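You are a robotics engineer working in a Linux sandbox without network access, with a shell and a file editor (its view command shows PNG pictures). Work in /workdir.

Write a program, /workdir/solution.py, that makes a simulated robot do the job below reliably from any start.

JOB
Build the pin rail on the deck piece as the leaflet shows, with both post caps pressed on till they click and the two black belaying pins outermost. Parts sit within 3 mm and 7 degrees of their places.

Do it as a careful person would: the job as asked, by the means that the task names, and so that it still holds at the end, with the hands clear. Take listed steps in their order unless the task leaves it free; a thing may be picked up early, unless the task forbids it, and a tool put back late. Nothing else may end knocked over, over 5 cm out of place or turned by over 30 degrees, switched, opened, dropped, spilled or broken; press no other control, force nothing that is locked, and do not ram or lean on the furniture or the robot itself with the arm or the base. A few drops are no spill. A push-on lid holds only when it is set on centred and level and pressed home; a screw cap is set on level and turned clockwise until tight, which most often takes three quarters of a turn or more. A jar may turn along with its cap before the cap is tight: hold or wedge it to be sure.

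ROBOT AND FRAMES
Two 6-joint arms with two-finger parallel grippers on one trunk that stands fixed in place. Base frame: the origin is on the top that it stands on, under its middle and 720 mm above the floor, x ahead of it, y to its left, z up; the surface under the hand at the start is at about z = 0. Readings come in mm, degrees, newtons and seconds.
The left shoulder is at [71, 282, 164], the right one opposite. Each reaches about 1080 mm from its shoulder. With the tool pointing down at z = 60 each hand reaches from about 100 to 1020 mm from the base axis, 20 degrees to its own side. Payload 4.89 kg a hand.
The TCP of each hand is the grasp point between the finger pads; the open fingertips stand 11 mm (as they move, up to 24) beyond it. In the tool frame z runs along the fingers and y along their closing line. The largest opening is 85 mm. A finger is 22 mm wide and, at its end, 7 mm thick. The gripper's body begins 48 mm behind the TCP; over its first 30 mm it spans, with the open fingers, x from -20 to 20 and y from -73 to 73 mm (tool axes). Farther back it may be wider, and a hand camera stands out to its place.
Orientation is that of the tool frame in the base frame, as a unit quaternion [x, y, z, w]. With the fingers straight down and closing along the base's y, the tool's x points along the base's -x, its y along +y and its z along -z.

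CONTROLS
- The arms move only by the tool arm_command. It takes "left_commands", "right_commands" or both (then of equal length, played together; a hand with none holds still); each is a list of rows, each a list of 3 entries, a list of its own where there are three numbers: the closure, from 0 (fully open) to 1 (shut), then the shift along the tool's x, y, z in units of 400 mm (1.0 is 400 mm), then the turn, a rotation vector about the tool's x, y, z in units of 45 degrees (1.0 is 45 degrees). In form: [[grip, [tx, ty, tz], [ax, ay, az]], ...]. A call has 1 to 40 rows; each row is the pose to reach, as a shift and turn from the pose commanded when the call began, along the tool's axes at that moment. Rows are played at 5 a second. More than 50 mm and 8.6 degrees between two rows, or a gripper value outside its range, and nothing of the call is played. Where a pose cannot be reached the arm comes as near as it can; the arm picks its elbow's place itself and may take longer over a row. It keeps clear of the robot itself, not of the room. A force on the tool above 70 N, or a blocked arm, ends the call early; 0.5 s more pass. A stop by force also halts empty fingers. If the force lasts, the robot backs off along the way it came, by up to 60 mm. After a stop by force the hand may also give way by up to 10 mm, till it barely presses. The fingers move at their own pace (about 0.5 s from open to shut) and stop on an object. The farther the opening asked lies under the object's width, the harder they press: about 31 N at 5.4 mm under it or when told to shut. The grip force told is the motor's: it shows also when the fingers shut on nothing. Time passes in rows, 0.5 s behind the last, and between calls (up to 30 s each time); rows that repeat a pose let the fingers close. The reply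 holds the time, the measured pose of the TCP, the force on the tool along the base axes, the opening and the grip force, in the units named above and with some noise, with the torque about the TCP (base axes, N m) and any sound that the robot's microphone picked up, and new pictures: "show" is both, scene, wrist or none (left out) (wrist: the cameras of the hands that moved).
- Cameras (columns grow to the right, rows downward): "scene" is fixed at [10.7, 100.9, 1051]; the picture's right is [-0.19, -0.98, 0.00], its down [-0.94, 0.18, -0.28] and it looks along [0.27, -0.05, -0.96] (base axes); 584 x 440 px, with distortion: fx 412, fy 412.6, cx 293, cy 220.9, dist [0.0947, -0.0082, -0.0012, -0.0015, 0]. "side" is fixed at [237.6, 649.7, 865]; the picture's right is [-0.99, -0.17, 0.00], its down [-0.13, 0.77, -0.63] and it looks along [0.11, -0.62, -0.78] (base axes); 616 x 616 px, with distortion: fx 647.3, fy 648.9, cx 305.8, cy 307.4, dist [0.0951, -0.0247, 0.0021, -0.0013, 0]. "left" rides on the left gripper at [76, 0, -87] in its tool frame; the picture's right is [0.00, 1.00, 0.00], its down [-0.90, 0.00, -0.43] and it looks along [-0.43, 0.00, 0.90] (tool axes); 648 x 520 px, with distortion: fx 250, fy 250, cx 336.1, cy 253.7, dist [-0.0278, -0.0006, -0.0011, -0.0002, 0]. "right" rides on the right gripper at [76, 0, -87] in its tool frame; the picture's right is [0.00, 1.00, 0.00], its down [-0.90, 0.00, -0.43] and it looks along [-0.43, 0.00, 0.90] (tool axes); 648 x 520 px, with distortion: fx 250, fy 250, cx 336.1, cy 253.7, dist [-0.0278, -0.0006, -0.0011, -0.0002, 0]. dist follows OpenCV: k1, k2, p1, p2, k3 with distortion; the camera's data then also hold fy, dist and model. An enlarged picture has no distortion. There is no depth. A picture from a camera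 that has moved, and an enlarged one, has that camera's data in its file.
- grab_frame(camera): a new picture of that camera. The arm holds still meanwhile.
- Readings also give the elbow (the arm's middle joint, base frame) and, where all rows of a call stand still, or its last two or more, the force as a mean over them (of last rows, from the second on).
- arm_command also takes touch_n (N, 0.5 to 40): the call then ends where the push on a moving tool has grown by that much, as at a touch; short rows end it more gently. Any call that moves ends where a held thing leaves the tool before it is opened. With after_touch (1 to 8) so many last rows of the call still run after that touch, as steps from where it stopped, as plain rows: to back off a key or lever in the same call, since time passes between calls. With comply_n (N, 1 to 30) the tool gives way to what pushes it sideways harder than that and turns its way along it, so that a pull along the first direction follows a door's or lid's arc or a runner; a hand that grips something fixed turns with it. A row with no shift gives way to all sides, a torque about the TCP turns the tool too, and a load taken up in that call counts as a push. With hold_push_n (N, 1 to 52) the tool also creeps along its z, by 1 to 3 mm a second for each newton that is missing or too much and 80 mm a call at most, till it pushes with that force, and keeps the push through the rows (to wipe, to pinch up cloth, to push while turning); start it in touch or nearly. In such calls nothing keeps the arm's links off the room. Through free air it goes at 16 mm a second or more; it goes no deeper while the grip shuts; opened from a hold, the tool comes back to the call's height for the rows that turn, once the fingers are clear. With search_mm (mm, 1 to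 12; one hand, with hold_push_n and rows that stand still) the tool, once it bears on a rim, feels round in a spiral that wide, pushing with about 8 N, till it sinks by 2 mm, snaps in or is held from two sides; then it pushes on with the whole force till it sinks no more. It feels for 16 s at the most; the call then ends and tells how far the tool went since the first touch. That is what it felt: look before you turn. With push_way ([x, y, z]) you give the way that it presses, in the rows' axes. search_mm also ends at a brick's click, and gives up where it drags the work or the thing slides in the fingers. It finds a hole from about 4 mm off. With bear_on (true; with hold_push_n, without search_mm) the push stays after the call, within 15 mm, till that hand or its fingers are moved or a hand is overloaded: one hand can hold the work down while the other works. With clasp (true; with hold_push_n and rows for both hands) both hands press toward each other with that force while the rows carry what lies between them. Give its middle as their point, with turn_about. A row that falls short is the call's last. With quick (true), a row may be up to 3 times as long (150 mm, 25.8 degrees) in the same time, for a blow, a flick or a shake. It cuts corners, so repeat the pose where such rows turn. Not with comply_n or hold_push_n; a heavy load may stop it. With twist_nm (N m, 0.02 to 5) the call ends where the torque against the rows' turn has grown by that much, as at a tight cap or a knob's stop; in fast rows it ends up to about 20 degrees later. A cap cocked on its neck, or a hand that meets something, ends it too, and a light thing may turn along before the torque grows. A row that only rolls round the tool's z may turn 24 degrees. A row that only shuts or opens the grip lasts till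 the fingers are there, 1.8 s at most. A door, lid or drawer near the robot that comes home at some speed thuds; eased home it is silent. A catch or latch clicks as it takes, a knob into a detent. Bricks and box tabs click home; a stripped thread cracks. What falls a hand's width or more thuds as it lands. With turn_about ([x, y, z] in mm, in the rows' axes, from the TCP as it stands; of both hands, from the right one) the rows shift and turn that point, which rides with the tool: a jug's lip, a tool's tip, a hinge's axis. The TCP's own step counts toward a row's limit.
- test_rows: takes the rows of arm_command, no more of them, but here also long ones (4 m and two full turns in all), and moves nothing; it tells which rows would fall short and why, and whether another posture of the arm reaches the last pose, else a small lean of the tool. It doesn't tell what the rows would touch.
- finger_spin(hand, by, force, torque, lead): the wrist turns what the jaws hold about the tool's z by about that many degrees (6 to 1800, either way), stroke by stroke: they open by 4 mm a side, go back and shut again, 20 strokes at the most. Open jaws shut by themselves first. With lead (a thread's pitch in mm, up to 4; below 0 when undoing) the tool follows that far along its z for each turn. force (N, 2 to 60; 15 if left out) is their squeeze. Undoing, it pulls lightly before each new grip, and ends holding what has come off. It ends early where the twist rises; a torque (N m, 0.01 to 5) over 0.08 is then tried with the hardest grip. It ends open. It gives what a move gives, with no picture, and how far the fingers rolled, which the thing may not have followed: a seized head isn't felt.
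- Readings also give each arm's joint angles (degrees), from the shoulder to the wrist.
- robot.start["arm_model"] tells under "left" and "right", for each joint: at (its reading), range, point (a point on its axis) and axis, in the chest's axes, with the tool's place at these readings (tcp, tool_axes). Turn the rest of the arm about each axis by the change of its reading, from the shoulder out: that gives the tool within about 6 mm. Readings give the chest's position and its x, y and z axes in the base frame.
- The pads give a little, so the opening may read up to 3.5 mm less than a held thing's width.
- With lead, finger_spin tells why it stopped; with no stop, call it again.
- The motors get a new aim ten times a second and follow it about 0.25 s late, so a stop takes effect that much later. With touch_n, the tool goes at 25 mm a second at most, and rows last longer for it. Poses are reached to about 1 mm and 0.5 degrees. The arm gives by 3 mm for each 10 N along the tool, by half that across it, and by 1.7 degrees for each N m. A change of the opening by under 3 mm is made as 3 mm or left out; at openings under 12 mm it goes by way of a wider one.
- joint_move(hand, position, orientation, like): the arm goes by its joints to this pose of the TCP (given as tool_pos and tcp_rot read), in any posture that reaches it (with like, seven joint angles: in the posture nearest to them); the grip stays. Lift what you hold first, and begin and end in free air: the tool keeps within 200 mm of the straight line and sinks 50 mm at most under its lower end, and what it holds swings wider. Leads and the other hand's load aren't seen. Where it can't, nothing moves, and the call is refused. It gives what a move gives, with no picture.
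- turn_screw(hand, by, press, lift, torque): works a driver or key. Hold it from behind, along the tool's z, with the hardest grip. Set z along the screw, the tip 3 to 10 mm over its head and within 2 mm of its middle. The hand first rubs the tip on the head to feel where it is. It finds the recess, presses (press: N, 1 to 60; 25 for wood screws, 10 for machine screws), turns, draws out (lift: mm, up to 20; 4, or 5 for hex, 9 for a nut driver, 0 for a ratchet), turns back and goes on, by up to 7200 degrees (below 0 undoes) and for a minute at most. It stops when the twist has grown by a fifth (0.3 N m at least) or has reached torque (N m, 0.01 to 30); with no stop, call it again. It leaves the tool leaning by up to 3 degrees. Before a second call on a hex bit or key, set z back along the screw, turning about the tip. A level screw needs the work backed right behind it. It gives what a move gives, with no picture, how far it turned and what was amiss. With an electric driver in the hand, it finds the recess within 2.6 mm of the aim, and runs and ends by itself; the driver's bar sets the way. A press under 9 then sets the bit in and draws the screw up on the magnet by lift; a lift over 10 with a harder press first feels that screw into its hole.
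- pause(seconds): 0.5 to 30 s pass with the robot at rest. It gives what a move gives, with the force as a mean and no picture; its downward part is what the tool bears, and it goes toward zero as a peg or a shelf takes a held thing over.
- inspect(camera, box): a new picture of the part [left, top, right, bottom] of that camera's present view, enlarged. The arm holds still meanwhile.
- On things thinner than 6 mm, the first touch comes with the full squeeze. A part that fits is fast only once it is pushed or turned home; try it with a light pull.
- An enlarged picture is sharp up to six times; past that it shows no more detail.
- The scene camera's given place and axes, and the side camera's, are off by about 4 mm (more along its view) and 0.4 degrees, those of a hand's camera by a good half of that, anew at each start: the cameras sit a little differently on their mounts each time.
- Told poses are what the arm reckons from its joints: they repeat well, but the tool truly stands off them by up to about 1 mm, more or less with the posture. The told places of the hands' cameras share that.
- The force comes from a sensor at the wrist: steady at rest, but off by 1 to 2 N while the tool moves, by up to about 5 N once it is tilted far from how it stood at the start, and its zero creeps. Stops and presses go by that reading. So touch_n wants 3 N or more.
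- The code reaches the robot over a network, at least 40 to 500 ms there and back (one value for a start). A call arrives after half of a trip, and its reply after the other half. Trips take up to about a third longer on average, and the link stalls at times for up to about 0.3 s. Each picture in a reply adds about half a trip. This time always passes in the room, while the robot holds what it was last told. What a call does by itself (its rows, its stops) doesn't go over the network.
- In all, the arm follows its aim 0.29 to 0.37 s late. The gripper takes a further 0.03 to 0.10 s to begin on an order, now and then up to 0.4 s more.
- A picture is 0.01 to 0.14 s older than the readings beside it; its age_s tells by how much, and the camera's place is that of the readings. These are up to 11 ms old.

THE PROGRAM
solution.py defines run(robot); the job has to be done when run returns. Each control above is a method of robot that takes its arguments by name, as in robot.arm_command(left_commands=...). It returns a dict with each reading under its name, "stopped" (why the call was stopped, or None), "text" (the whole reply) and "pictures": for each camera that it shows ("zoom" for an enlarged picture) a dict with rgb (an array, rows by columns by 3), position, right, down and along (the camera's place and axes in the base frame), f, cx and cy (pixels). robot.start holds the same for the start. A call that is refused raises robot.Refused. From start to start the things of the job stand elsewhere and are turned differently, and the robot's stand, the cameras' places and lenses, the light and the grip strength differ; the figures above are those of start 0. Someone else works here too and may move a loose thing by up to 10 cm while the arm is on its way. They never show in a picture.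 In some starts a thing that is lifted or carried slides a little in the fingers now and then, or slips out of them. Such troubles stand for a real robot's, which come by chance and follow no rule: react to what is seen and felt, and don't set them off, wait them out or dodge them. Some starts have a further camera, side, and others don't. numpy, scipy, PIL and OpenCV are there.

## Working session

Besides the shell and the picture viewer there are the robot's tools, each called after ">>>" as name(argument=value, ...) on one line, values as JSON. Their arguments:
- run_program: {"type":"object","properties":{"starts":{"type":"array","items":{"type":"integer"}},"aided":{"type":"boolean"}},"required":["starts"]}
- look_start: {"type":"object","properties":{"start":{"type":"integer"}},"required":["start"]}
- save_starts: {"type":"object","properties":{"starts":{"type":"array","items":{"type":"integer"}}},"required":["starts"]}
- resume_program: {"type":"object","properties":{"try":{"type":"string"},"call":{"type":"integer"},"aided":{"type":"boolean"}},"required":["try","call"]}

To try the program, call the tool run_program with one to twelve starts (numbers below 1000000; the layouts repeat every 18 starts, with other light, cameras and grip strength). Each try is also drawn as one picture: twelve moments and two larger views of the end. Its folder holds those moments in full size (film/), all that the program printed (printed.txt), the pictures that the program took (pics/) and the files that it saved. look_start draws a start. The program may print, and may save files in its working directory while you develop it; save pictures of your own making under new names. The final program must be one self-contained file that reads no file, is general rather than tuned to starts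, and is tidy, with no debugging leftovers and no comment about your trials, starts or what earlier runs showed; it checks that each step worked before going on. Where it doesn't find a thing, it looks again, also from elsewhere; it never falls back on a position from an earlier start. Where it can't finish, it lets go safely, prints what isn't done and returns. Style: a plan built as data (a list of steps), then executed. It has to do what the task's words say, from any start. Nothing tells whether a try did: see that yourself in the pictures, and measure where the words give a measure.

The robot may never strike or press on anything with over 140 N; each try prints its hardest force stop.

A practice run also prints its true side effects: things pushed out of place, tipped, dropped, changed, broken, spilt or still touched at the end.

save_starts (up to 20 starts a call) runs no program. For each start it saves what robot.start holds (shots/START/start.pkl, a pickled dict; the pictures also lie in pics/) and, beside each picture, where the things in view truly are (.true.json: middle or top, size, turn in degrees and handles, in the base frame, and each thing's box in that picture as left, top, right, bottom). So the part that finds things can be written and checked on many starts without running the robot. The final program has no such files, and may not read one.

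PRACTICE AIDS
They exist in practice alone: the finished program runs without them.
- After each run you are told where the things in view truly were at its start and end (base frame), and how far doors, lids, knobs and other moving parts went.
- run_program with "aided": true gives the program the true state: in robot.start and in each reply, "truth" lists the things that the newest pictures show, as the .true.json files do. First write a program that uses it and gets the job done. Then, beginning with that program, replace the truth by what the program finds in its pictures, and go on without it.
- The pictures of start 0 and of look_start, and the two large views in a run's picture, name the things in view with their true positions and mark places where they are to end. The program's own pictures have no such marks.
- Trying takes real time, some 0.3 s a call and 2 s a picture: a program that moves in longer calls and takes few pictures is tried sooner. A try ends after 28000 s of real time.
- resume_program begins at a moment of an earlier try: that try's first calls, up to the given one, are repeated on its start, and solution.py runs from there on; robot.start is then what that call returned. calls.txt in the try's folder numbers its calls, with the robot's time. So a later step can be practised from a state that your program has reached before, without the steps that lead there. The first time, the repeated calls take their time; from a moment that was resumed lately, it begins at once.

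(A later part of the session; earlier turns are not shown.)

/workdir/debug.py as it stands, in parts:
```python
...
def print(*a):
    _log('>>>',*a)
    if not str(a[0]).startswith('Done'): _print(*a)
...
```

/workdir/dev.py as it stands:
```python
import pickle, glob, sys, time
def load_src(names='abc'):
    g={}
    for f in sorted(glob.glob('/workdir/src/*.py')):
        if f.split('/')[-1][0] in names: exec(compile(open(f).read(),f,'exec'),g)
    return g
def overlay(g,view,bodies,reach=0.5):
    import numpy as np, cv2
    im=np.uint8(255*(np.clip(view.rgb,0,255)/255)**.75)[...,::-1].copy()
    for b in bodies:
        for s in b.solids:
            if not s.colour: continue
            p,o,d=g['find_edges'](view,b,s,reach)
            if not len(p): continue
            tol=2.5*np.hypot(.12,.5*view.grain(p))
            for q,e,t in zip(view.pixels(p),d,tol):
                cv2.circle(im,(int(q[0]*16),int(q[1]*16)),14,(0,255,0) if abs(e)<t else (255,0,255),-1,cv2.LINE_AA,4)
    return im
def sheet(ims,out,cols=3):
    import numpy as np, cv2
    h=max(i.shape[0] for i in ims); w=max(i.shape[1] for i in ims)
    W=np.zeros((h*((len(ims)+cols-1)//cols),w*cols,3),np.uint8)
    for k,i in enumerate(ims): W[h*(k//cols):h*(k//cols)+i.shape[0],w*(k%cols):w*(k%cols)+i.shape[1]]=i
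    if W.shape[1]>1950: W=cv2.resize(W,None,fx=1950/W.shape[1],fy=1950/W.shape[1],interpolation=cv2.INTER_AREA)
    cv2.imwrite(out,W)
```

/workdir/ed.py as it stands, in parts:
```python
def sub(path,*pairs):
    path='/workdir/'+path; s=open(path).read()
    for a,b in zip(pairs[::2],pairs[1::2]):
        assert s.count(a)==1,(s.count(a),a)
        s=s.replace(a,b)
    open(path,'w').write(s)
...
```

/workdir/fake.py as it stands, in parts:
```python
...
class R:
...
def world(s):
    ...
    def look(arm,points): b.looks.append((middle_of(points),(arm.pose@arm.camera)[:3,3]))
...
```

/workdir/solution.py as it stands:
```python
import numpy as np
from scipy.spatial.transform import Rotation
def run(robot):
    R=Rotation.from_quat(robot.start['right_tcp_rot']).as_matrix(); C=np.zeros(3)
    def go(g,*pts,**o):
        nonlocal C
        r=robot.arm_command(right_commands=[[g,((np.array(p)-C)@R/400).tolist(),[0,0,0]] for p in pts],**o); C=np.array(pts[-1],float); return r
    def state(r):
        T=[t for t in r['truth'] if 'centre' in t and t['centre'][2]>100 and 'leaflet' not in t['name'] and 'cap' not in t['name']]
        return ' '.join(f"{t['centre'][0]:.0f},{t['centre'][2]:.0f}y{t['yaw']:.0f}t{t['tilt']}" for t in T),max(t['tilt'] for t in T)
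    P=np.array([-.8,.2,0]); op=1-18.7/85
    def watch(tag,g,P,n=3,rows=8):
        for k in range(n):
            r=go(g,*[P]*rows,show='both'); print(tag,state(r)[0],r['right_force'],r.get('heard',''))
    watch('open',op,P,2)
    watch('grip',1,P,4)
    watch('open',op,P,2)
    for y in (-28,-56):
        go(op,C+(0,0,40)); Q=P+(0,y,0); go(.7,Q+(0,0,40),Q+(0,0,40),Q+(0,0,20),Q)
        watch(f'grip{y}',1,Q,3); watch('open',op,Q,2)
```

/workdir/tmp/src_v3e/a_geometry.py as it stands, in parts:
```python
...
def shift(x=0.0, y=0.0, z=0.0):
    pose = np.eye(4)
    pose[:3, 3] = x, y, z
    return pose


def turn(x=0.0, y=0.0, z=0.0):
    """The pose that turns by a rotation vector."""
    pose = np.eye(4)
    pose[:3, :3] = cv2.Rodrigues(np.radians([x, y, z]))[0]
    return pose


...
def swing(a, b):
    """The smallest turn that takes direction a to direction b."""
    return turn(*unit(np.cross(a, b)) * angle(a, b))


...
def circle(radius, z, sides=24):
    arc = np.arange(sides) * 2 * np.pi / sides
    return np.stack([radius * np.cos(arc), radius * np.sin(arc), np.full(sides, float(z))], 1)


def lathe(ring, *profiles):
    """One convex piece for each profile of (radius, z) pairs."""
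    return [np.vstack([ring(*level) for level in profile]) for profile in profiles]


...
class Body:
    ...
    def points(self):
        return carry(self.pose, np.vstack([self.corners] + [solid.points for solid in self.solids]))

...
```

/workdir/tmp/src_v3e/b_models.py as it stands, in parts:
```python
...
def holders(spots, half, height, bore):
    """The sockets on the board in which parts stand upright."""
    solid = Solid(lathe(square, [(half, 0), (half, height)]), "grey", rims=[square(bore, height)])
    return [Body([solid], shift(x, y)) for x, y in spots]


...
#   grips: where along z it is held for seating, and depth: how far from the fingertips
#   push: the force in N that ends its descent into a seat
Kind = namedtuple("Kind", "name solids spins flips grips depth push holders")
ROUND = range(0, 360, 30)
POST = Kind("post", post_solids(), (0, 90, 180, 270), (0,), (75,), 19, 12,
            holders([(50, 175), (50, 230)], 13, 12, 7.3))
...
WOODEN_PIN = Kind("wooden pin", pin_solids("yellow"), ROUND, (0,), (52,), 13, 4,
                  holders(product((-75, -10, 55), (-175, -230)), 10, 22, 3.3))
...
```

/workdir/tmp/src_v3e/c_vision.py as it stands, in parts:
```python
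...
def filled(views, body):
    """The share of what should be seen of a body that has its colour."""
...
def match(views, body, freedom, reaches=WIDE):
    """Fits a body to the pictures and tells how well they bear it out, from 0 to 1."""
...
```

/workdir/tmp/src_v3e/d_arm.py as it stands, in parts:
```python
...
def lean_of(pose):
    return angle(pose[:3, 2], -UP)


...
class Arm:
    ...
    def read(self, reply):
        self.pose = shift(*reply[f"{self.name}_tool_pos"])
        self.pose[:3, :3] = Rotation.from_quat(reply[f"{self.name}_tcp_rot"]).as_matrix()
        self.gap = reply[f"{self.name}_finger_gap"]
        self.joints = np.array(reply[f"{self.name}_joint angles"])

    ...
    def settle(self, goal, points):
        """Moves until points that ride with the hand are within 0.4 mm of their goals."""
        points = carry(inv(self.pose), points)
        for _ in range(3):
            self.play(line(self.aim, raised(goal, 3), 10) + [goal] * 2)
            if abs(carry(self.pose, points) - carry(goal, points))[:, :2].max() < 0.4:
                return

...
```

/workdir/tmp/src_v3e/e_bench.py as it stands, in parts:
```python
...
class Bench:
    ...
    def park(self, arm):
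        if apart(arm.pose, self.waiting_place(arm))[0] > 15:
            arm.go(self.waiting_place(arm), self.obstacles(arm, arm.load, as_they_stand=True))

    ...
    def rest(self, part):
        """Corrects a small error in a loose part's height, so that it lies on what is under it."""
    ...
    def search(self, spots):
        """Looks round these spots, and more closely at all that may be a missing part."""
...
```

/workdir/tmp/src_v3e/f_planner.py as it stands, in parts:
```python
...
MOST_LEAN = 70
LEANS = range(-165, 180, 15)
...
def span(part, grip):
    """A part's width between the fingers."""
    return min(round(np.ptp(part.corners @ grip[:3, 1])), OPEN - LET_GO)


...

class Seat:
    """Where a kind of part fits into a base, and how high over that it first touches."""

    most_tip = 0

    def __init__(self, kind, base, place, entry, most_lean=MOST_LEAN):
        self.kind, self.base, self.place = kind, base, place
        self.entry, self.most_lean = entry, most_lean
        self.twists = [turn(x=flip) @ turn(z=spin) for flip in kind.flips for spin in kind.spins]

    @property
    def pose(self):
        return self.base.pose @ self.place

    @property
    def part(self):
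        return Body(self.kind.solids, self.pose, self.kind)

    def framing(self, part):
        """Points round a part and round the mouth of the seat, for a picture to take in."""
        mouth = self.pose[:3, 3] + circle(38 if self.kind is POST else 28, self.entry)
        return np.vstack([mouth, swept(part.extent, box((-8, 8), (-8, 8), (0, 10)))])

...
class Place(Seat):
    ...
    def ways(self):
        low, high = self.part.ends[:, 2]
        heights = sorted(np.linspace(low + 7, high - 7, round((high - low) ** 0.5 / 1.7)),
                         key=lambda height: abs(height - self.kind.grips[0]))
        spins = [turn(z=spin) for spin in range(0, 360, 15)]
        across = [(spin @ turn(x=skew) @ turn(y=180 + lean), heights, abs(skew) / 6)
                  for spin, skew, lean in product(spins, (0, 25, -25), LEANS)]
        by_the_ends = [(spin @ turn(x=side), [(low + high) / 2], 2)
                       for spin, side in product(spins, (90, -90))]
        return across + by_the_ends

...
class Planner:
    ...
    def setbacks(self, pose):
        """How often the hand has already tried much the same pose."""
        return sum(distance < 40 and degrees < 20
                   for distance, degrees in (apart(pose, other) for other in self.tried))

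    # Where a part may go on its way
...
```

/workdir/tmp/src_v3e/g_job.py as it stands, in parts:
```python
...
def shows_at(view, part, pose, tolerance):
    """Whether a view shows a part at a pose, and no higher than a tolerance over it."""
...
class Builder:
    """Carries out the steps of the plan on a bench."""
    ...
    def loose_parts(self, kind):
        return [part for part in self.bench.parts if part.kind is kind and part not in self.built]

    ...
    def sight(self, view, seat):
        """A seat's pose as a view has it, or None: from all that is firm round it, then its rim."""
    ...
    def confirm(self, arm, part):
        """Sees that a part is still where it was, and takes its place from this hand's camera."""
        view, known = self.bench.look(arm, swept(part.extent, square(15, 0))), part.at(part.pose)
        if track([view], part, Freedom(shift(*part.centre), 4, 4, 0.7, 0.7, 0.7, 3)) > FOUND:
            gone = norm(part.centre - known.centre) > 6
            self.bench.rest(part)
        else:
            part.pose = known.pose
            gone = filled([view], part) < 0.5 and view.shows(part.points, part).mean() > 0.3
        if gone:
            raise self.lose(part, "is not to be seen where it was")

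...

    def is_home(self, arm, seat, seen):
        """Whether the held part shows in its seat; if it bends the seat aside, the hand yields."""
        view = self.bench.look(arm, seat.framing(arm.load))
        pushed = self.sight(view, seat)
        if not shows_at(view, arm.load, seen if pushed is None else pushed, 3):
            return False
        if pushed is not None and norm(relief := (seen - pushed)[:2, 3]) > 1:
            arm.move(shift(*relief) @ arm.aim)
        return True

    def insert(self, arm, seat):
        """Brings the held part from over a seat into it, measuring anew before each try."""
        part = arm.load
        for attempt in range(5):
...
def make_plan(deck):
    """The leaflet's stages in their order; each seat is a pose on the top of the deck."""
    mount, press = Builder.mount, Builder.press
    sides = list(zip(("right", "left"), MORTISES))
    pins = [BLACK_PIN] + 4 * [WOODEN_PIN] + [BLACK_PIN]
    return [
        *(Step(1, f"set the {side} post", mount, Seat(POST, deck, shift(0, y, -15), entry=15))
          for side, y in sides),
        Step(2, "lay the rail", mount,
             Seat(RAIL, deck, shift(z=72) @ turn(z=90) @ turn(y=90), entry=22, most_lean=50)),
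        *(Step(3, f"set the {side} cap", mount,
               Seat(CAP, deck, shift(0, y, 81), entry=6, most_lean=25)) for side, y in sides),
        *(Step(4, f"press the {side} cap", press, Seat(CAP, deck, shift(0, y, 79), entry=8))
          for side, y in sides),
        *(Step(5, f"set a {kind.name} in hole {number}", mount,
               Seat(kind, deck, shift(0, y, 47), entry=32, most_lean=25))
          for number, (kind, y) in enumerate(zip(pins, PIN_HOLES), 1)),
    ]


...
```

View /workdir/tmp/m.jpg

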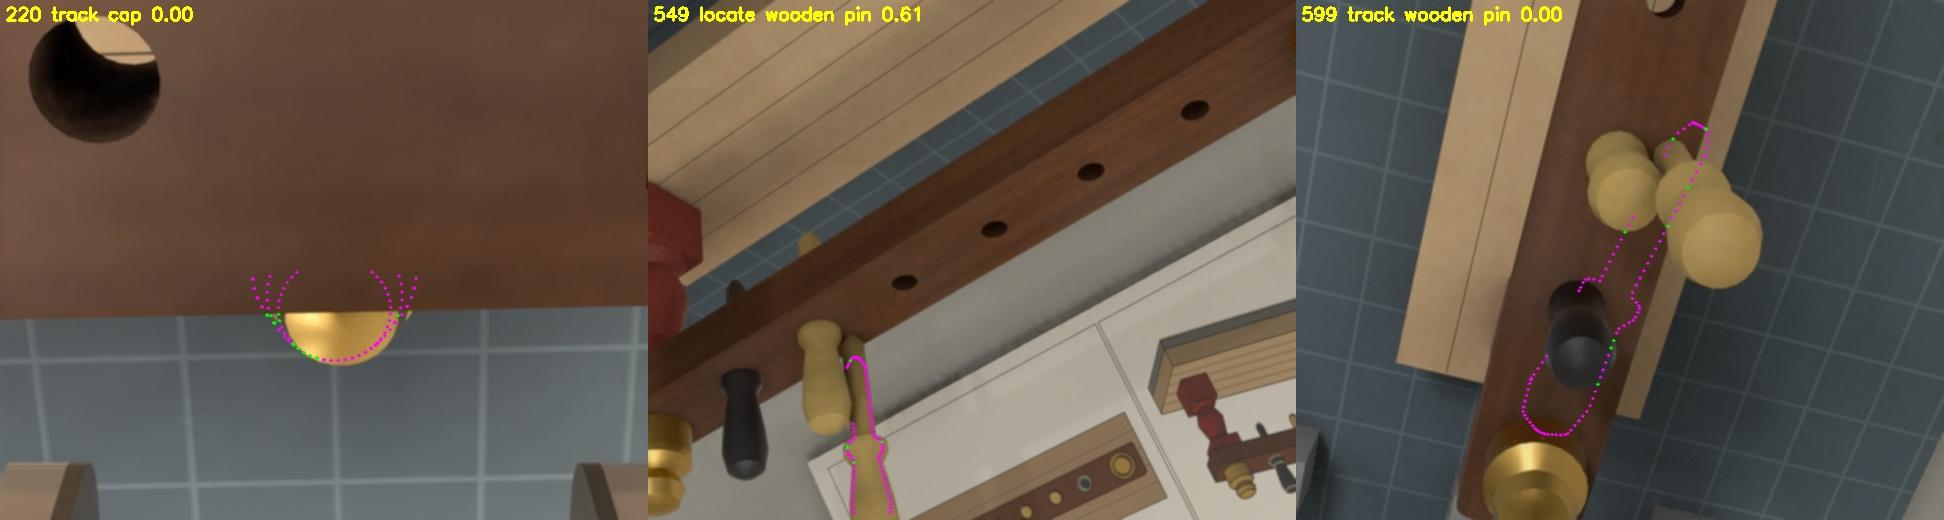

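```bash
cd /workdir && cat ed.py && cat mc.py | head -60 && grep -h "locate wooden" runs/026_start48/log.txt | tail -3 | cut -c1-220; grep -h "calibrated" runs/026_start48/log.txt runs/025_start58/log.txt | cut -c1-220;  grep -h "locate .* pin" runs/025_start58/log.txt | tail -2 | cut -c1-220; grep -h "locate wooden" runs/026_start65/log.txt | head -2 | cut -c1-220
```

```text
def sub(path,*pairs):
    path='/workdir/'+path; s=open(path).read()
    for a,b in zip(pairs[::2],pairs[1::2]):
        assert s.count(a)==1,(s.count(a),a)
        s=s.replace(a,b)
    open(path,'w').write(s)
def span(path,a,b,new):
    """replaces from the start of a up to (not including) b"""
    path='/workdir/'+path; s=open(path).read(); assert s.count(a)==1,(s.count(a),a)
    i=s.index(a); j=s.index(b,i+1) if b else len(s)
    open(path,'w').write(s[:i]+new+s[j:])
"""mc.py kind seeds... : a dropped part at a random resting pose, planned offline"""
from fake import *
def settle(b,part,xy,yaw,rng):
    things=[b.room[0]]+b.fixtures+[p for p in b.parts if p is not part]; k=part.kind
    def drop(pitch,roll):
        att=turn(z=yaw)@turn(y=90+pitch)@turn(z=roll)@shift(*-part.middle); p=part.at(shift(*xy,0)@att); pts=p.points[::3]
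        z=-pts[:,2].min()+.1
        while z<90:
            d=min(t.distance(pts+(0,0,z),5).min() for t in things)
            if d>0: return z,shift(*xy,z)@att
            z+=max(.5,-d)
        return z,None
    if k is CAP: ways=[(p,0) for p in [(-90,),(0,),(15,)][rng.integers(3)]]
    else:
        roll=90*(rng.random()<.2) if k is RAIL else 0; ways=[(p,roll) for p in (0,-1.4,-3.5,3,-7,7,-12,12,-20,20,-30,30)]
    com=part.middle+(0,0,10*('pin' in k.name))
    z,pose=min((drop(*w) for w in ways),key=lambda x:99 if x[1] is None else carry(x[1],com)[2])
    if pose is None: return False
    part.pose=pose
    if any(part.meets(t,0) for t in things): return False
    pts=part.points; near=np.min([t.distance(pts,5) for t in things],0)<1.6; loc=carry(inv(pose),pts[near])-com
    w=pts[near]-part.centre
    if k is CAP: return near.any() and norm(w[:,:2].mean(0))<7
    side=np.cross(pose[:3,2],UP)
    return near.any() and loc[:,2].min()<0<loc[:,2].max() and (w@side).min()<1 and (w@side).max()>-1
def scene(name,seed):
    rng=np.random.default_rng(seed); np.random.seed(seed); s=seed%18; b,B,plan=world(s)
    n={'post':rng.integers(2),'rail':2,'cap':rng.integers(3,5),'pin':rng.integers(11,13)}[name]
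    for st in plan[:n]:
        if st.action is Builder.mount: p=B.loose_parts(st.seat.kind)[0]; p.pose=st.seat.pose; B.done[st.name]=p
    step=plan[n]; part=B.loose_parts(step.seat.kind)[0]; a,c=part.centre[:2],step.seat.pose[:2,3]
    while not settle(b,part,a+(c-a)*rng.random()+rng.normal(0,20 if name=='rail' else 45,2),rng.uniform(0,360),rng): pass
    for arm in b.arms: b.park(arm)
    B.loose_parts=lambda kind:[part]
    return b,B,step,part
if __name__=='__main__':
    for seed in map(int,sys.argv[2:]):
        b,B,step,part=scene(sys.argv[1],seed); t=time.time(); where=f'{(part.centre-b.deck.pose[:3,3]*(1,1,0)).round()} z{part.pose[:3,2].round(1)}'; res='ok'
        try:
            B.see(part)
            if step.action(B,step.seat) is not part and b.is_astray(part): res='FAIL other taken'
        except Trouble as e: res=f'FAIL {e}'
        print(sys.argv[1],seed,f'L{seed%18} {time.time()-t:.0f}s',res,where,' '.join(B.log).replace(' lean0','').replace('wooden ','').replace('black ',''),flush=True)
[1220 2052s] locate wooden pin [465.  31.  20.] 0.9s [464.7  16.3   7.2] [455.9  45.5   6.5] z[ 0.29 -0.96  0.02] x[ 0.01 -0.02 -1.  ] q 0.88 fill 0.97 err [-0.3  1.3  2.2]
[1262 2122s] locate wooden pin [449.  23.  20.] 0.9s [464.2  17.4   6.9] [455.3  46.6   6.2] z[ 0.29 -0.96  0.03] x[ 0.05 -0.01 -1.  ] q 0.95 fill 0.91 err [-0.8  2.4  1.9]
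[1299 2176s] locate wooden pin [457.  29.  20.] 1.0s [465.2  16.    7.7] [456.3  45.2   7. ] z[ 0.29 -0.96  0.02] x[-0.02 -0.03 -1.  ] q 0.93 fill 0.95 err [0.2 1.  2.7]
[9 13s] calibrated right 0.91 [-1.91 -2.16 -2.72] [ 0.16 -0.08 -0.15] deck [279.56 -49.24  35.01] [-0.03 -0.03  0.06] leaflet [573.57 -57.08] [131.11 102.44  70.96]
[17 25s] calibrated left 0.91 [ 1.17  1.02 -5.84] [ 0.1   0.02 -0.01] deck [281.45 -48.58  35.01] [-0.03 -0.03 -0.07] leaflet [575.45 -57.04] [138.2  110.91  79.26]
[9 11s] calibrated right 0.93 [ 2.45 -0.02  0.13] [ 0.3   0.03 -0.36] deck [330.44  -0.48  35.  ] [ 0.01  0.06 -0.16] leaflet [612.49 -15.04] [124.37  92.4   64.6 ]
[17 23s] calibrated left 0.91 [-0.8   1.72 -6.36] [ 0.15 -0.04 -0.1 ] deck [329.68   0.39  35.  ] [ 0.01  0.06 -0.08] leaflet [611.76 -13.74] [147.7  113.97  80.11]
[768 1547s] locate wooden pin [ 502. -130.   20.] 1.0s [ 511.  -104.2    4.9] [502.  -75.    4.2] z[ 0.29 -0.96  0.02] x[ 0.04 -0.01 -1.  ] q 0.90 fill 0.98 err [ 1.  -0.2 -1.1]
[788 1587s] locate wooden pin [510. -86.  20.] 1.1s [ 509.7 -103.5    5.1] [500.7 -74.4   4.3] z[ 0.3  -0.95  0.03] x[-0.06 -0.05 -1.  ] q 0.89 fill 0.99 err [-0.3  0.5 -0.9]
[297 494s] locate wooden pin [330. -40.  20.] 1.3s [327.6 -51.8  42.1] [348.9 -30.   41.4] z[-0.7  -0.72  0.03] x[-0.03 -0.01 -1.  ] q 0.89 fill 0.99 err [0.6 1.2 1.1]
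[416 764s] locate wooden pin [336. -57.  20.] 0.9s [ 267.9 -111.1   14.3] [ 287.9 -134.2   13.7] z[-0.65  0.76  0.02] x[-0.07 -0.04 -1.  ] q 0.96 fill 0.99 err [ 0.9 -0.1 -0.7]
```

```bash
cd /workdir && cat offl.py fake.py | head -90
```

```text
"""offline access to the views that a dev run logged"""
import pickle, json, glob, numpy as np, cv2
from dev import *
def load_views(g,run,tags=None,calls=None):
    tans={}
    S=pickle.load(open(f'{run}/samples.pkl','rb')); R=pickle.load(open(f'{run}/replies.pkl','rb'))
    K={k.name:k for k in (g['POST'],g['RAIL'],g['CAP'],g['WOODEN_PIN'],g['BLACK_PIN'])}
    files=sorted(glob.glob(f'{run}/pics/*_zoom.png'),key=lambda f:int(f.split('/')[-1].split('_')[0]))
    files=dict(zip([n for n,r in enumerate(R) if n and isinstance(r,dict) and 'zoom' in (r.get('pictures') or {})],files))
    for n,tag,pose,pal,bodies,hand,state in S:
        if tags and tag!='caldeck' and not any(tag.startswith(t) for t in tags): continue
        if calls and tag!='caldeck' and n not in calls: continue
        pic=dict(R[n]['pictures']['zoom']); pic['rgb']=cv2.imread(files[n])[...,::-1]
        fx=[g['Body'](s,p) for s,p in zip((g['BOARD'],g['DECK'],g['LEAFLET'],g['TRUNK']),state[0])]
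        parts=[g['Body'](K[k].solids,p,K[k]) for k,p in state[1]]
        v=g['View'](pic,tan=None,blockers=fx+parts+[g['Body'](g['gripper'](max(round(hand[1])-2,0)),hand[0])])
        v.pose=pose; v.n=n; v.tag=tag; v.hand=hand; v.fx=fx; v.parts=parts
        v.tan=pal if isinstance(pal,np.ndarray) else tans.get(tuple(pal[0]))
        if tag=='caldeck' and v.tan is None: tans[tuple(pal[0])]=v.read_tan(fx[1])
        if tags and not any(tag.startswith(t) for t in tags): continue
        v.truth=R[n].get('truth') or []
        v.bodies=[]
        for k,p in bodies:
            if k in K:
                b=g['Body'](K[k].solids,p,K[k])
                near=[q for q in parts if q.kind is b.kind and np.linalg.norm(q.centre-b.centre)<12]
                if near: b=near[0]; b.prior=b.pose; b.pose=p
                v.bodies.append(b)
        yield v
"""dev only: kinematic stand-in for the robot, with seeing replaced by the truth, to exercise planner and routes"""
import sys, json, io, contextlib
from dev import *
g=load_src('abcdefg'); globals().update({k:v for k,v in g.items() if not k.startswith('__')})
np.set_printoptions(precision=1,suppress=True,linewidth=200)
KINDS={'bitt post':POST,'pin rail':RAIL,'post cap':CAP,'wooden belaying pin':WOODEN_PIN,'iron belaying pin':BLACK_PIN}
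def P(p): return f'{p[:3,3].round()} z{p[:3,2].round(2)} y{p[:3,1].round(2)}'
class R:
    class Refused(Exception): pass
def play(s,poses,**o):
    for a,b in zip([s.aim]+poses,poses): assert apart(a,b)[0]<50 and apart(a,b)[1]<8.6,apart(a,b)
    s.pose=s.aim=poses[-1]; j=s.linkage.solve(s.pose); s.rowcount=getattr(s,'rowcount',0)+len(poses)
    if j is not None: s.joints=j
    if s.load: s.load.pose=s.pose@s.hold
    else: s.gap=s.opening
Arm.play=play; Arm.can_follow=lambda s,poses:True
def world(s):
    r=R(); r.start=pickle.load(open(f'/workdir/shots/{s}/start.pkl','rb'))
    T={(t['name'],tuple(t['centre'])):t for f in glob.glob(f'/workdir/shots/{s}/pics/*.true.json') for t in json.load(open(f))['things'] if 'centre' in t}
    b=Bench(r); b.calibrate=lambda a:None; b.survey=lambda:None
    def ff():
        post=max((t for t in T.values() if t['name']=='bitt post'),key=lambda t:t['centre'][1]); l=[t for t in T.values() if 'leaflet' in t['name']][0]
        board=[t for t in T.values() if 'board' in t['name']]
        c=board[0]['centre'][:2] if board else np.array(post['centre'][:2])-(50,230)
        b.board.pose=shift(*c,9); b.deck.pose=b.board.pose@DECK_ON_BOARD; b.leaflet.pose=shift(*l['centre'][:2])@turn(z=l['yaw']+90); return True
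    b.find_fixtures=ff; r.grab_frame=lambda camera:r.start
    plan=make_plan(b.deck); b.begin([x.seat.kind for x in plan if x.action is Builder.mount])
    b.parts=[Body(POST.solids,h.pose,POST) for h in b.holders(POST)]+[Body(k.solids,h.pose,k) for h,k in zip(b.holders(WOODEN_PIN),[BLACK_PIN]+4*[WOODEN_PIN]+[BLACK_PIN])]
    for t in T.values():
        k=KINDS.get(t['name'])
        if k is RAIL or k is CAP:
            p=Body(k.solids,kind=k); best=[]
            for ax in ([(1,0),(-1,0),(0,1),(0,-1)]):
                p.pose=shift(*t['centre'])@turn(z=t['yaw'])@turn(*np.array(ax)*t['tilt'])@(turn(y=90) if k is RAIL else np.eye(4))@shift(*-p.middle)
                best.append((min(x.distance(p.points,3).min() for x in (b.room[0],b.board)),p.pose))
            p.pose=max(best,key=lambda x:x[0])[1]; b.rest(p); b.parts.append(p)
    B=Builder(b); B.log=[]
    def look(arm,points): b.looks.append((middle_of(points),(arm.pose@arm.camera)[:3,3]))
    b.look=look; B.confirm=lambda a,p:None
    def pick(grasp):
        arm,part,grip,opening,back=grasp; B.planner.tried.append(part.pose@grip); pose=part.pose@grip
        B.log.append(f'{part.kind.name} {arm.name[0]} lean{lean_of(pose):.0f} low{Body(gripper(span(part,grip)),pose).extent[:,2].min()-part.centre[2]:.0f}')
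        b.travel(arm,shift(*60*back)@pose,opening); arm.move(pose); arm.load,arm.hold,arm.gap,arm.opening=part,inv(grip),span(part,grip),0; arm.move(shift(*45*back)@pose)
    B.pick=pick
    def insert(arm,seat):
        part=arm.load; note=f'->{"seat" if seat.base is b.deck else "holder"} lean{lean_of(arm.pose):.0f}'
        if B.helper or (part.kind is not RAIL and lean_of(arm.pose)>10):
            points=seat.framing(part); look(arm,points)
            try:
                b.view_of(points,part); e=b.looks[-1][1]; hid=np.any([x.hides(e,part.points[::25]) for x in arm.bodies()+b.fixtures+[q for q in b.parts if q is not part]],0).mean()
                note+=f' help{angle(e-part.centre,b.looks[-2][1]-part.centre):.0f}/{hid:.1f}'
            except NoWay: note+=' NOHELP'
        _,pose=B.hover(arm,[seat]); arm.move(pose@inv(arm.hold)); B.log.append(note)
    B.insert=insert; B.helper=False
    def put_down(arm,depth):
        part=arm.load; arm.move(raised(arm.aim,BOARD_TOP-part.extent[:,2].min())); B.log.append(f'->place lean{lean_of(arm.pose):.0f} {(part.centre-b.board.pose[:3,3])[:2].round()}'); B.release(arm)
        z=part.pose[:3,2]; att=np.eye(4) if z[2]>.85 else turn(z=np.degrees(np.arctan2(z[1],z[0]))+np.random.randn()*4)@turn(y=90)
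        part.pose=shift(*part.centre+np.random.randn(3)*2)@att@shift(*-part.middle); part.pose=raised(part.pose,BOARD_TOP+.1-part.extent[:,2].min()); see(part)
    def see(part):
        for _ in range(2): b.view_of(part.centre+circle(1.15*part.radius+45,0))
    B.put_down=put_down; B.see=see
```

```bash
cd /workdir && python3 - <<'E'
from ed import *
sub('src/f_planner.py',
"""                  for spin, skew, lean in product(spins, (0, 25, -25), LEANS)]""",
"""                  for spin, skew, lean in product(spins, (0, 12, -12, 25, -25), LEANS)]""",
'''        """How often the hand has already tried much the same pose."""
        return sum(distance < 40 and degrees < 20
                   for distance, degrees in (apart(pose, other) for other in self.tried))
''','''        """How often the fingers have already tried much the same pose, either way round."""
        gaps = [apart(pose @ turn(z=roll), other) for roll in (0, 180) for other in self.tried]
        return sum(distance < 40 and degrees < 20 for distance, degrees in gaps)
''')
sub('src/g_job.py',"gone = filled([view], part) < 0.5 and","gone = filled([view], part) < 0.3 and")
span('src/g_job.py','    def is_home(','    def insert(','''    def is_home(self, arm, seat, seen):
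        """Whether the held part shows in its seat; if it bends the seat aside, the hand yields."""
        for _ in range(3):
            view = self.bench.look(arm, seat.framing(arm.load))
            pushed = self.sight(view, seat)
            if not shows_at(view, arm.load, seen if pushed is None else pushed, 3):
                return False
            if pushed is None or norm(relief := (seen - pushed)[:2, 3]) < seat.most_bend:
                break
            arm.settle(shift(*relief) @ arm.pose, arm.load.extent)
        return True

''')
span('src/f_planner.py','class Seat:','        self.twists =','''class Seat:
    """Where a kind of part fits into a base, and how high over that it first touches.

    The limits are for the hand's lean, and for how far the held part may push the seat aside.
    """

    most_tip = 0

    def __init__(self, kind, base, place, entry, most_lean=MOST_LEAN, most_bend=1.0):
        self.kind, self.base, self.place = kind, base, place
        self.entry, self.most_lean, self.most_bend = entry, most_lean, most_bend
''')
sub('src/g_job.py',"entry=32, most_lean=25))","entry=32, most_lean=25, most_bend=0.4))")
E
cat > tmp/t_leaf.py <<'E'
import sys; sys.path.insert(0,'/workdir')
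from fake import *
for s,p,z in [(12,(456.3,45.2,6),(.29,-.96,0)),(4,(502,-75,6),(.29,-.96,0)),(11,(348.9,-30,41),(-.7,-.72,0))]:
    b,B,plan=world(s)
    for st in plan[:11]:
        if st.action is Builder.mount: q=B.loose_parts(st.seat.kind)[0]; q.pose=st.seat.pose; B.done[st.name]=q
    step=plan[11]; part=B.loose_parts(step.seat.kind)[0]; part.pose=shift(*p)@swing(UP,np.array(z)); b.rest(part)
    for arm in b.arms: b.park(arm)
    t=time.time()
    try: step.action(B,step.seat); print('ok',B.log,time.time()-t)
    except Trouble as e: print(e,time.time()-t,b.leaflet.pose[:2,3],b.leaflet.distance(part.points,50).min())
E
python3 tmp/t_leaf.py; grep -h calibrated runs/02[56]_*/log.txt | awk '{print $4}' | sort | uniq -c; python3 - <<'E'
import re,glob,numpy as np
for h in('left','right'):
    A=np.array([re.search(r'\d \[([^\]]*)\]',l[12:])[1].split() for f in glob.glob('/workdir/runs/0[12][05689]_*/log.txt') for l in open(f) if 'calibrated '+h in l and int(f[14:17])>17],float)
    print(h,len(A),A.mean(0).round(2),A.std(0).round(2))
E
```

```text
the wooden pin lies where no hand can take it 62.882856607437134 [575. -56.] -2.589751912654563
the wooden pin lies where no hand can take it 102.020268201828 [613. -18.] -4.133268525733925
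the wooden pin lies where no hand can take it 129.4106729030609 [612.  30.] 50.0
     24 left
     24 right
left 51 [ 0.03  1.24 -1.62] [1.18 1.24 2.67]
right 51 [ 0.13  0.57 -0.09] [1.3  1.36 2.47]
```

```bash
cd /workdir && cat mcs.sh; (timeout 560 python3 mc.py cap $(seq 0 59) > tmp/m1 2>&1 &) ; timeout 560 sh -c 'python3 mc.py post $(seq 0 24); python3 mc.py rail $(seq 0 19)' > tmp/m2 2>&1; sleep 5; for k in cap post rail; do echo $k $(cat tmp/m1 tmp/m2 | grep -c "^$k") $(cat tmp/m1 tmp/m2 | grep "^$k" | grep -c FAIL); done; cat tmp/m1 tmp/m2 | grep "FAIL\|Error" | cut -c1-170 | head -20
```

```text
cat tmp/m1.txt tmp/m2.txt | awk '{n[$1]++} /FAIL/{f[$1]++} END{for(k in n) print k,n[k],"failed",f[k]+0}'
cat tmp/m1.txt tmp/m2.txt | awk '!/ ok /|| $4+0>45' | sed 's/  */ /g; s/ low-\?[0-9]*//g; s/->place\( lean[0-9]*\)\? \[[^]]*\]/->P/g; s/lies where no hand can take it/NOGRASP/' | cut -c1-150
cap 19 0
post 25 0
rail 20 1
rail 11 L11 12s FAIL the rail lies where no hand can take it [  1. -10.  49.] z[0.4 0.9 0. ] 
```

```bash
cd /workdir && python3 - <<'E'
import glob,re,collections
C=collections.Counter(); n=0
for f in sorted(sum([glob.glob(f'runs/0{k}_*/log.txt') for k in (18,19,20,25,26)],[])):
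    n+=1; inj=-9; out=[]
    for l in open(f):
        m=re.match(r'\[(\d+) ',l)
        if not m: continue
        k=int(m[1])
        if 'INJECT' in l and 'deck' not in l: inj=k
        if 'slipped out' in l and k-inj>4: w=re.search(r': the (.*) slipped',l)[1]; C[w]+=1; out.append((k,w))
    if out: print(f[5:-8],out)
print(n,C)
E
```

```text
018_start3 [(130, 'cap'), (158, 'cap'), (295, 'cap')]
018_start7 [(189, 'cap')]
019_start4 [(157, 'cap')]
020_start43 [(210, 'cap')]
025_start48 [(216, 'rail')]
025_start56 [(149, 'cap')]
025_start61 [(254, 'cap')]
026_start56 [(123, 'rail'), (558, 'black pin')]
026_start67 [(199, 'cap')]
026_start68 [(222, 'rail')]
026_start69 [(188, 'cap')]
52 Counter({'cap': 10, 'rail': 3, 'black pin': 1})
```

```bash
cd /workdir && python3 - <<'E'
from ed import *
sub('src/f_planner.py',"(0, 12, -12, 25, -25)","(0, 25, -25)")
E
./build.sh; awk 'length>100{print FILENAME": "FNR": "length": "$0}' src/*.py; python3 -m pyflakes solution.py 2>&1 | head; python3 - <<'E'
import ast,re,collections
s=open('/workdir/solution.py').read(); t=ast.parse(s)
words=collections.Counter(n.id if isinstance(n,ast.Name) else n.attr for n in ast.walk(t) if isinstance(n,(ast.Name,ast.Attribute)) and isinstance(n.ctx,ast.Load))
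for n in ast.walk(t):
    if isinstance(n,(ast.FunctionDef,ast.ClassDef)) and not words[n.name] and n.name not in('__init__','run'): print('unused def',n.name)
    if isinstance(n,(ast.Import,ast.ImportFrom)):
        for a in n.names:
            if not words[a.asname or a.name]: print('unused import',a.name)
    if isinstance(n,ast.Attribute) and isinstance(n.ctx,ast.Store) and not words[n.attr]: print('unused attr',n.attr)
    if isinstance(n,ast.FunctionDef):
        loads={x.id for x in ast.walk(n) if isinstance(x,ast.Name) and isinstance(x.ctx,ast.Load)}
        for x in ast.walk(n):
            nm=x.id if isinstance(x,ast.Name) and isinstance(x.ctx,ast.Store) else x.arg if isinstance(x,ast.arg) else None
            if nm and nm not in loads and nm not in('_','self'): print('unused local',n.name,nm)
for n in t.body:
    if isinstance(n,ast.Assign):
        for x in n.targets:
            if isinstance(x,ast.Name) and not words[x.id]: print('unused const',x.id)
E
grep -n -i "truth\|start \|starts\|trial\|debug\|earlier\|open(" solution.py | grep -v "start = \|start, \|start @" | head -20
```

```text
1979 solution.py
src/b_models.py: 20: 101:     turning = lathe(circle, [(10, 36), (7, 40)], [(7, 40), (10.5, 50), (7, 66)], [(7, 66), (10, 70)])
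src/c_vision.py: 359: 103:     for guess, lean in [(upright, 1)] + [(pose, 8) for pose in sorted(lying, key=search.overlap)[-4:]]:
src/e_bench.py: 90: 101:         probes = part.points[::25] if part else spot + np.vstack([circle(8, 5, 8), circle(25, 5, 8)])
src/f_planner.py: 69: 101:         return max(0, min(lean_of(self.pose @ twist @ way) for twist in self.twists) - self.most_tip)
src/f_planner.py: 124: 102:         things = [thing for thing in bench.fixtures + bench.parts if thing not in (part, bench.board)]
src/f_planner.py: 183: 102:         """The grasp with which a hand can come to a grip, with so much play to each side, or None."""
python3.13: No module named pyflakes
527:    starts = {thing: thing.pose for thing in free}
555:        for thing, start in starts.items():
896:        x, y = (start + goal)[:2, 3] / 2
1119:        """How much a sight is like earlier ones of the same spot, above all the last."""
1910:        """Whether a step is still open while all earlier stages are done."""
```

```bash
cd /workdir && python3 - <<'E'
from ed import *
sub('src/b_models.py',"""    turning = lathe(circle, [(10, 36), (7, 40)], [(7, 40), (10.5, 50), (7, 66)], [(7, 66), (10, 70)])
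""","""    turning = lathe(circle, [(10, 36), (7, 40)], [(7, 40), (10.5, 50), (7, 66)],
                    [(7, 66), (10, 70)])
""",
"""#   push: the force in N that ends its descent into a seat
""","""#   push: the force in N that ends its descent into a seat
#   holders: the sockets in which it can stand, in the board's frame
""")
sub('src/c_vision.py',"""    for guess, lean in [(upright, 1)] + [(pose, 8) for pose in sorted(lying, key=search.overlap)[-4:]]:
""","""    lying = sorted(lying, key=search.overlap)[-4:]
    for guess, lean in [(upright, 1)] + [(pose, 8) for pose in lying]:
""")
sub('src/e_bench.py',"""        probes = part.points[::25] if part else spot + np.vstack([circle(8, 5, 8), circle(25, 5, 8)])
""","""        rings = spot + np.vstack([circle(8, 5, 8), circle(25, 5, 8)])
        probes = part.points[::25] if part else rings
""")
sub('src/f_planner.py',"""        return max(0, min(lean_of(self.pose @ twist @ way) for twist in self.twists) - self.most_tip)
""","""        lean = min(lean_of(self.pose @ twist @ way) for twist in self.twists)
        return max(0, lean - self.most_tip)
""","""        things = [thing for thing in bench.fixtures + bench.parts if thing not in (part, bench.board)]
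        things += bench.holders(POST) + bench.holders(WOODEN_PIN)
""","""        things = bench.fixtures + bench.parts + bench.holders(POST) + bench.holders(WOODEN_PIN)
        things = [thing for thing in things if thing not in (part, bench.board)]
""",'''"""The grasp with which a hand can come to a grip, with so much play to each side, or None."""''',
'''"""The grasp by which a hand comes to a grip with so much play to each side, or None."""''')
E
./build.sh; awk 'length>100' solution.py; mkdir -p tmp/src_v3f; cp src/*.py tmp/src_v3f/; timeout 500 python3 fake.py n 3 7 2>&1 | cut -c1-200 | tail -4; tail -5 solution.py
```

```text
1984 solution.py
3 23s rows 1174 post l low5 ->seat | post l low5 ->seat | rail l low-5 ->seat | cap l low-10 ->seat | cap l low-8 ->seat | | | pin l low8 ->seat | pin l low8 ->seat | pin l low8 ->seat | pin l low8 ->
7 55s rows 1355 post l low5 ->seat | post l low5 ->seat | rail l low-3 ->seat | cap l low-10 ->seat | cap l low-3 ->place [ 80. -55.] cap l lean30 low-8 ->place lean39 [ 80. -55.] cap l low-10 ->seat 
    for arm in bench.arms:
        with suppress(Trouble):
            bench.park(arm)
    undone = [step.name for step in plan if step.name not in builder.done]
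    print("Not done: " + ", ".join(undone) if undone else "The pin rail is built.")
```

```bash
cd /workdir && cat src/*.py | cmp - solution.py && echo clean
```

```text
clean
```

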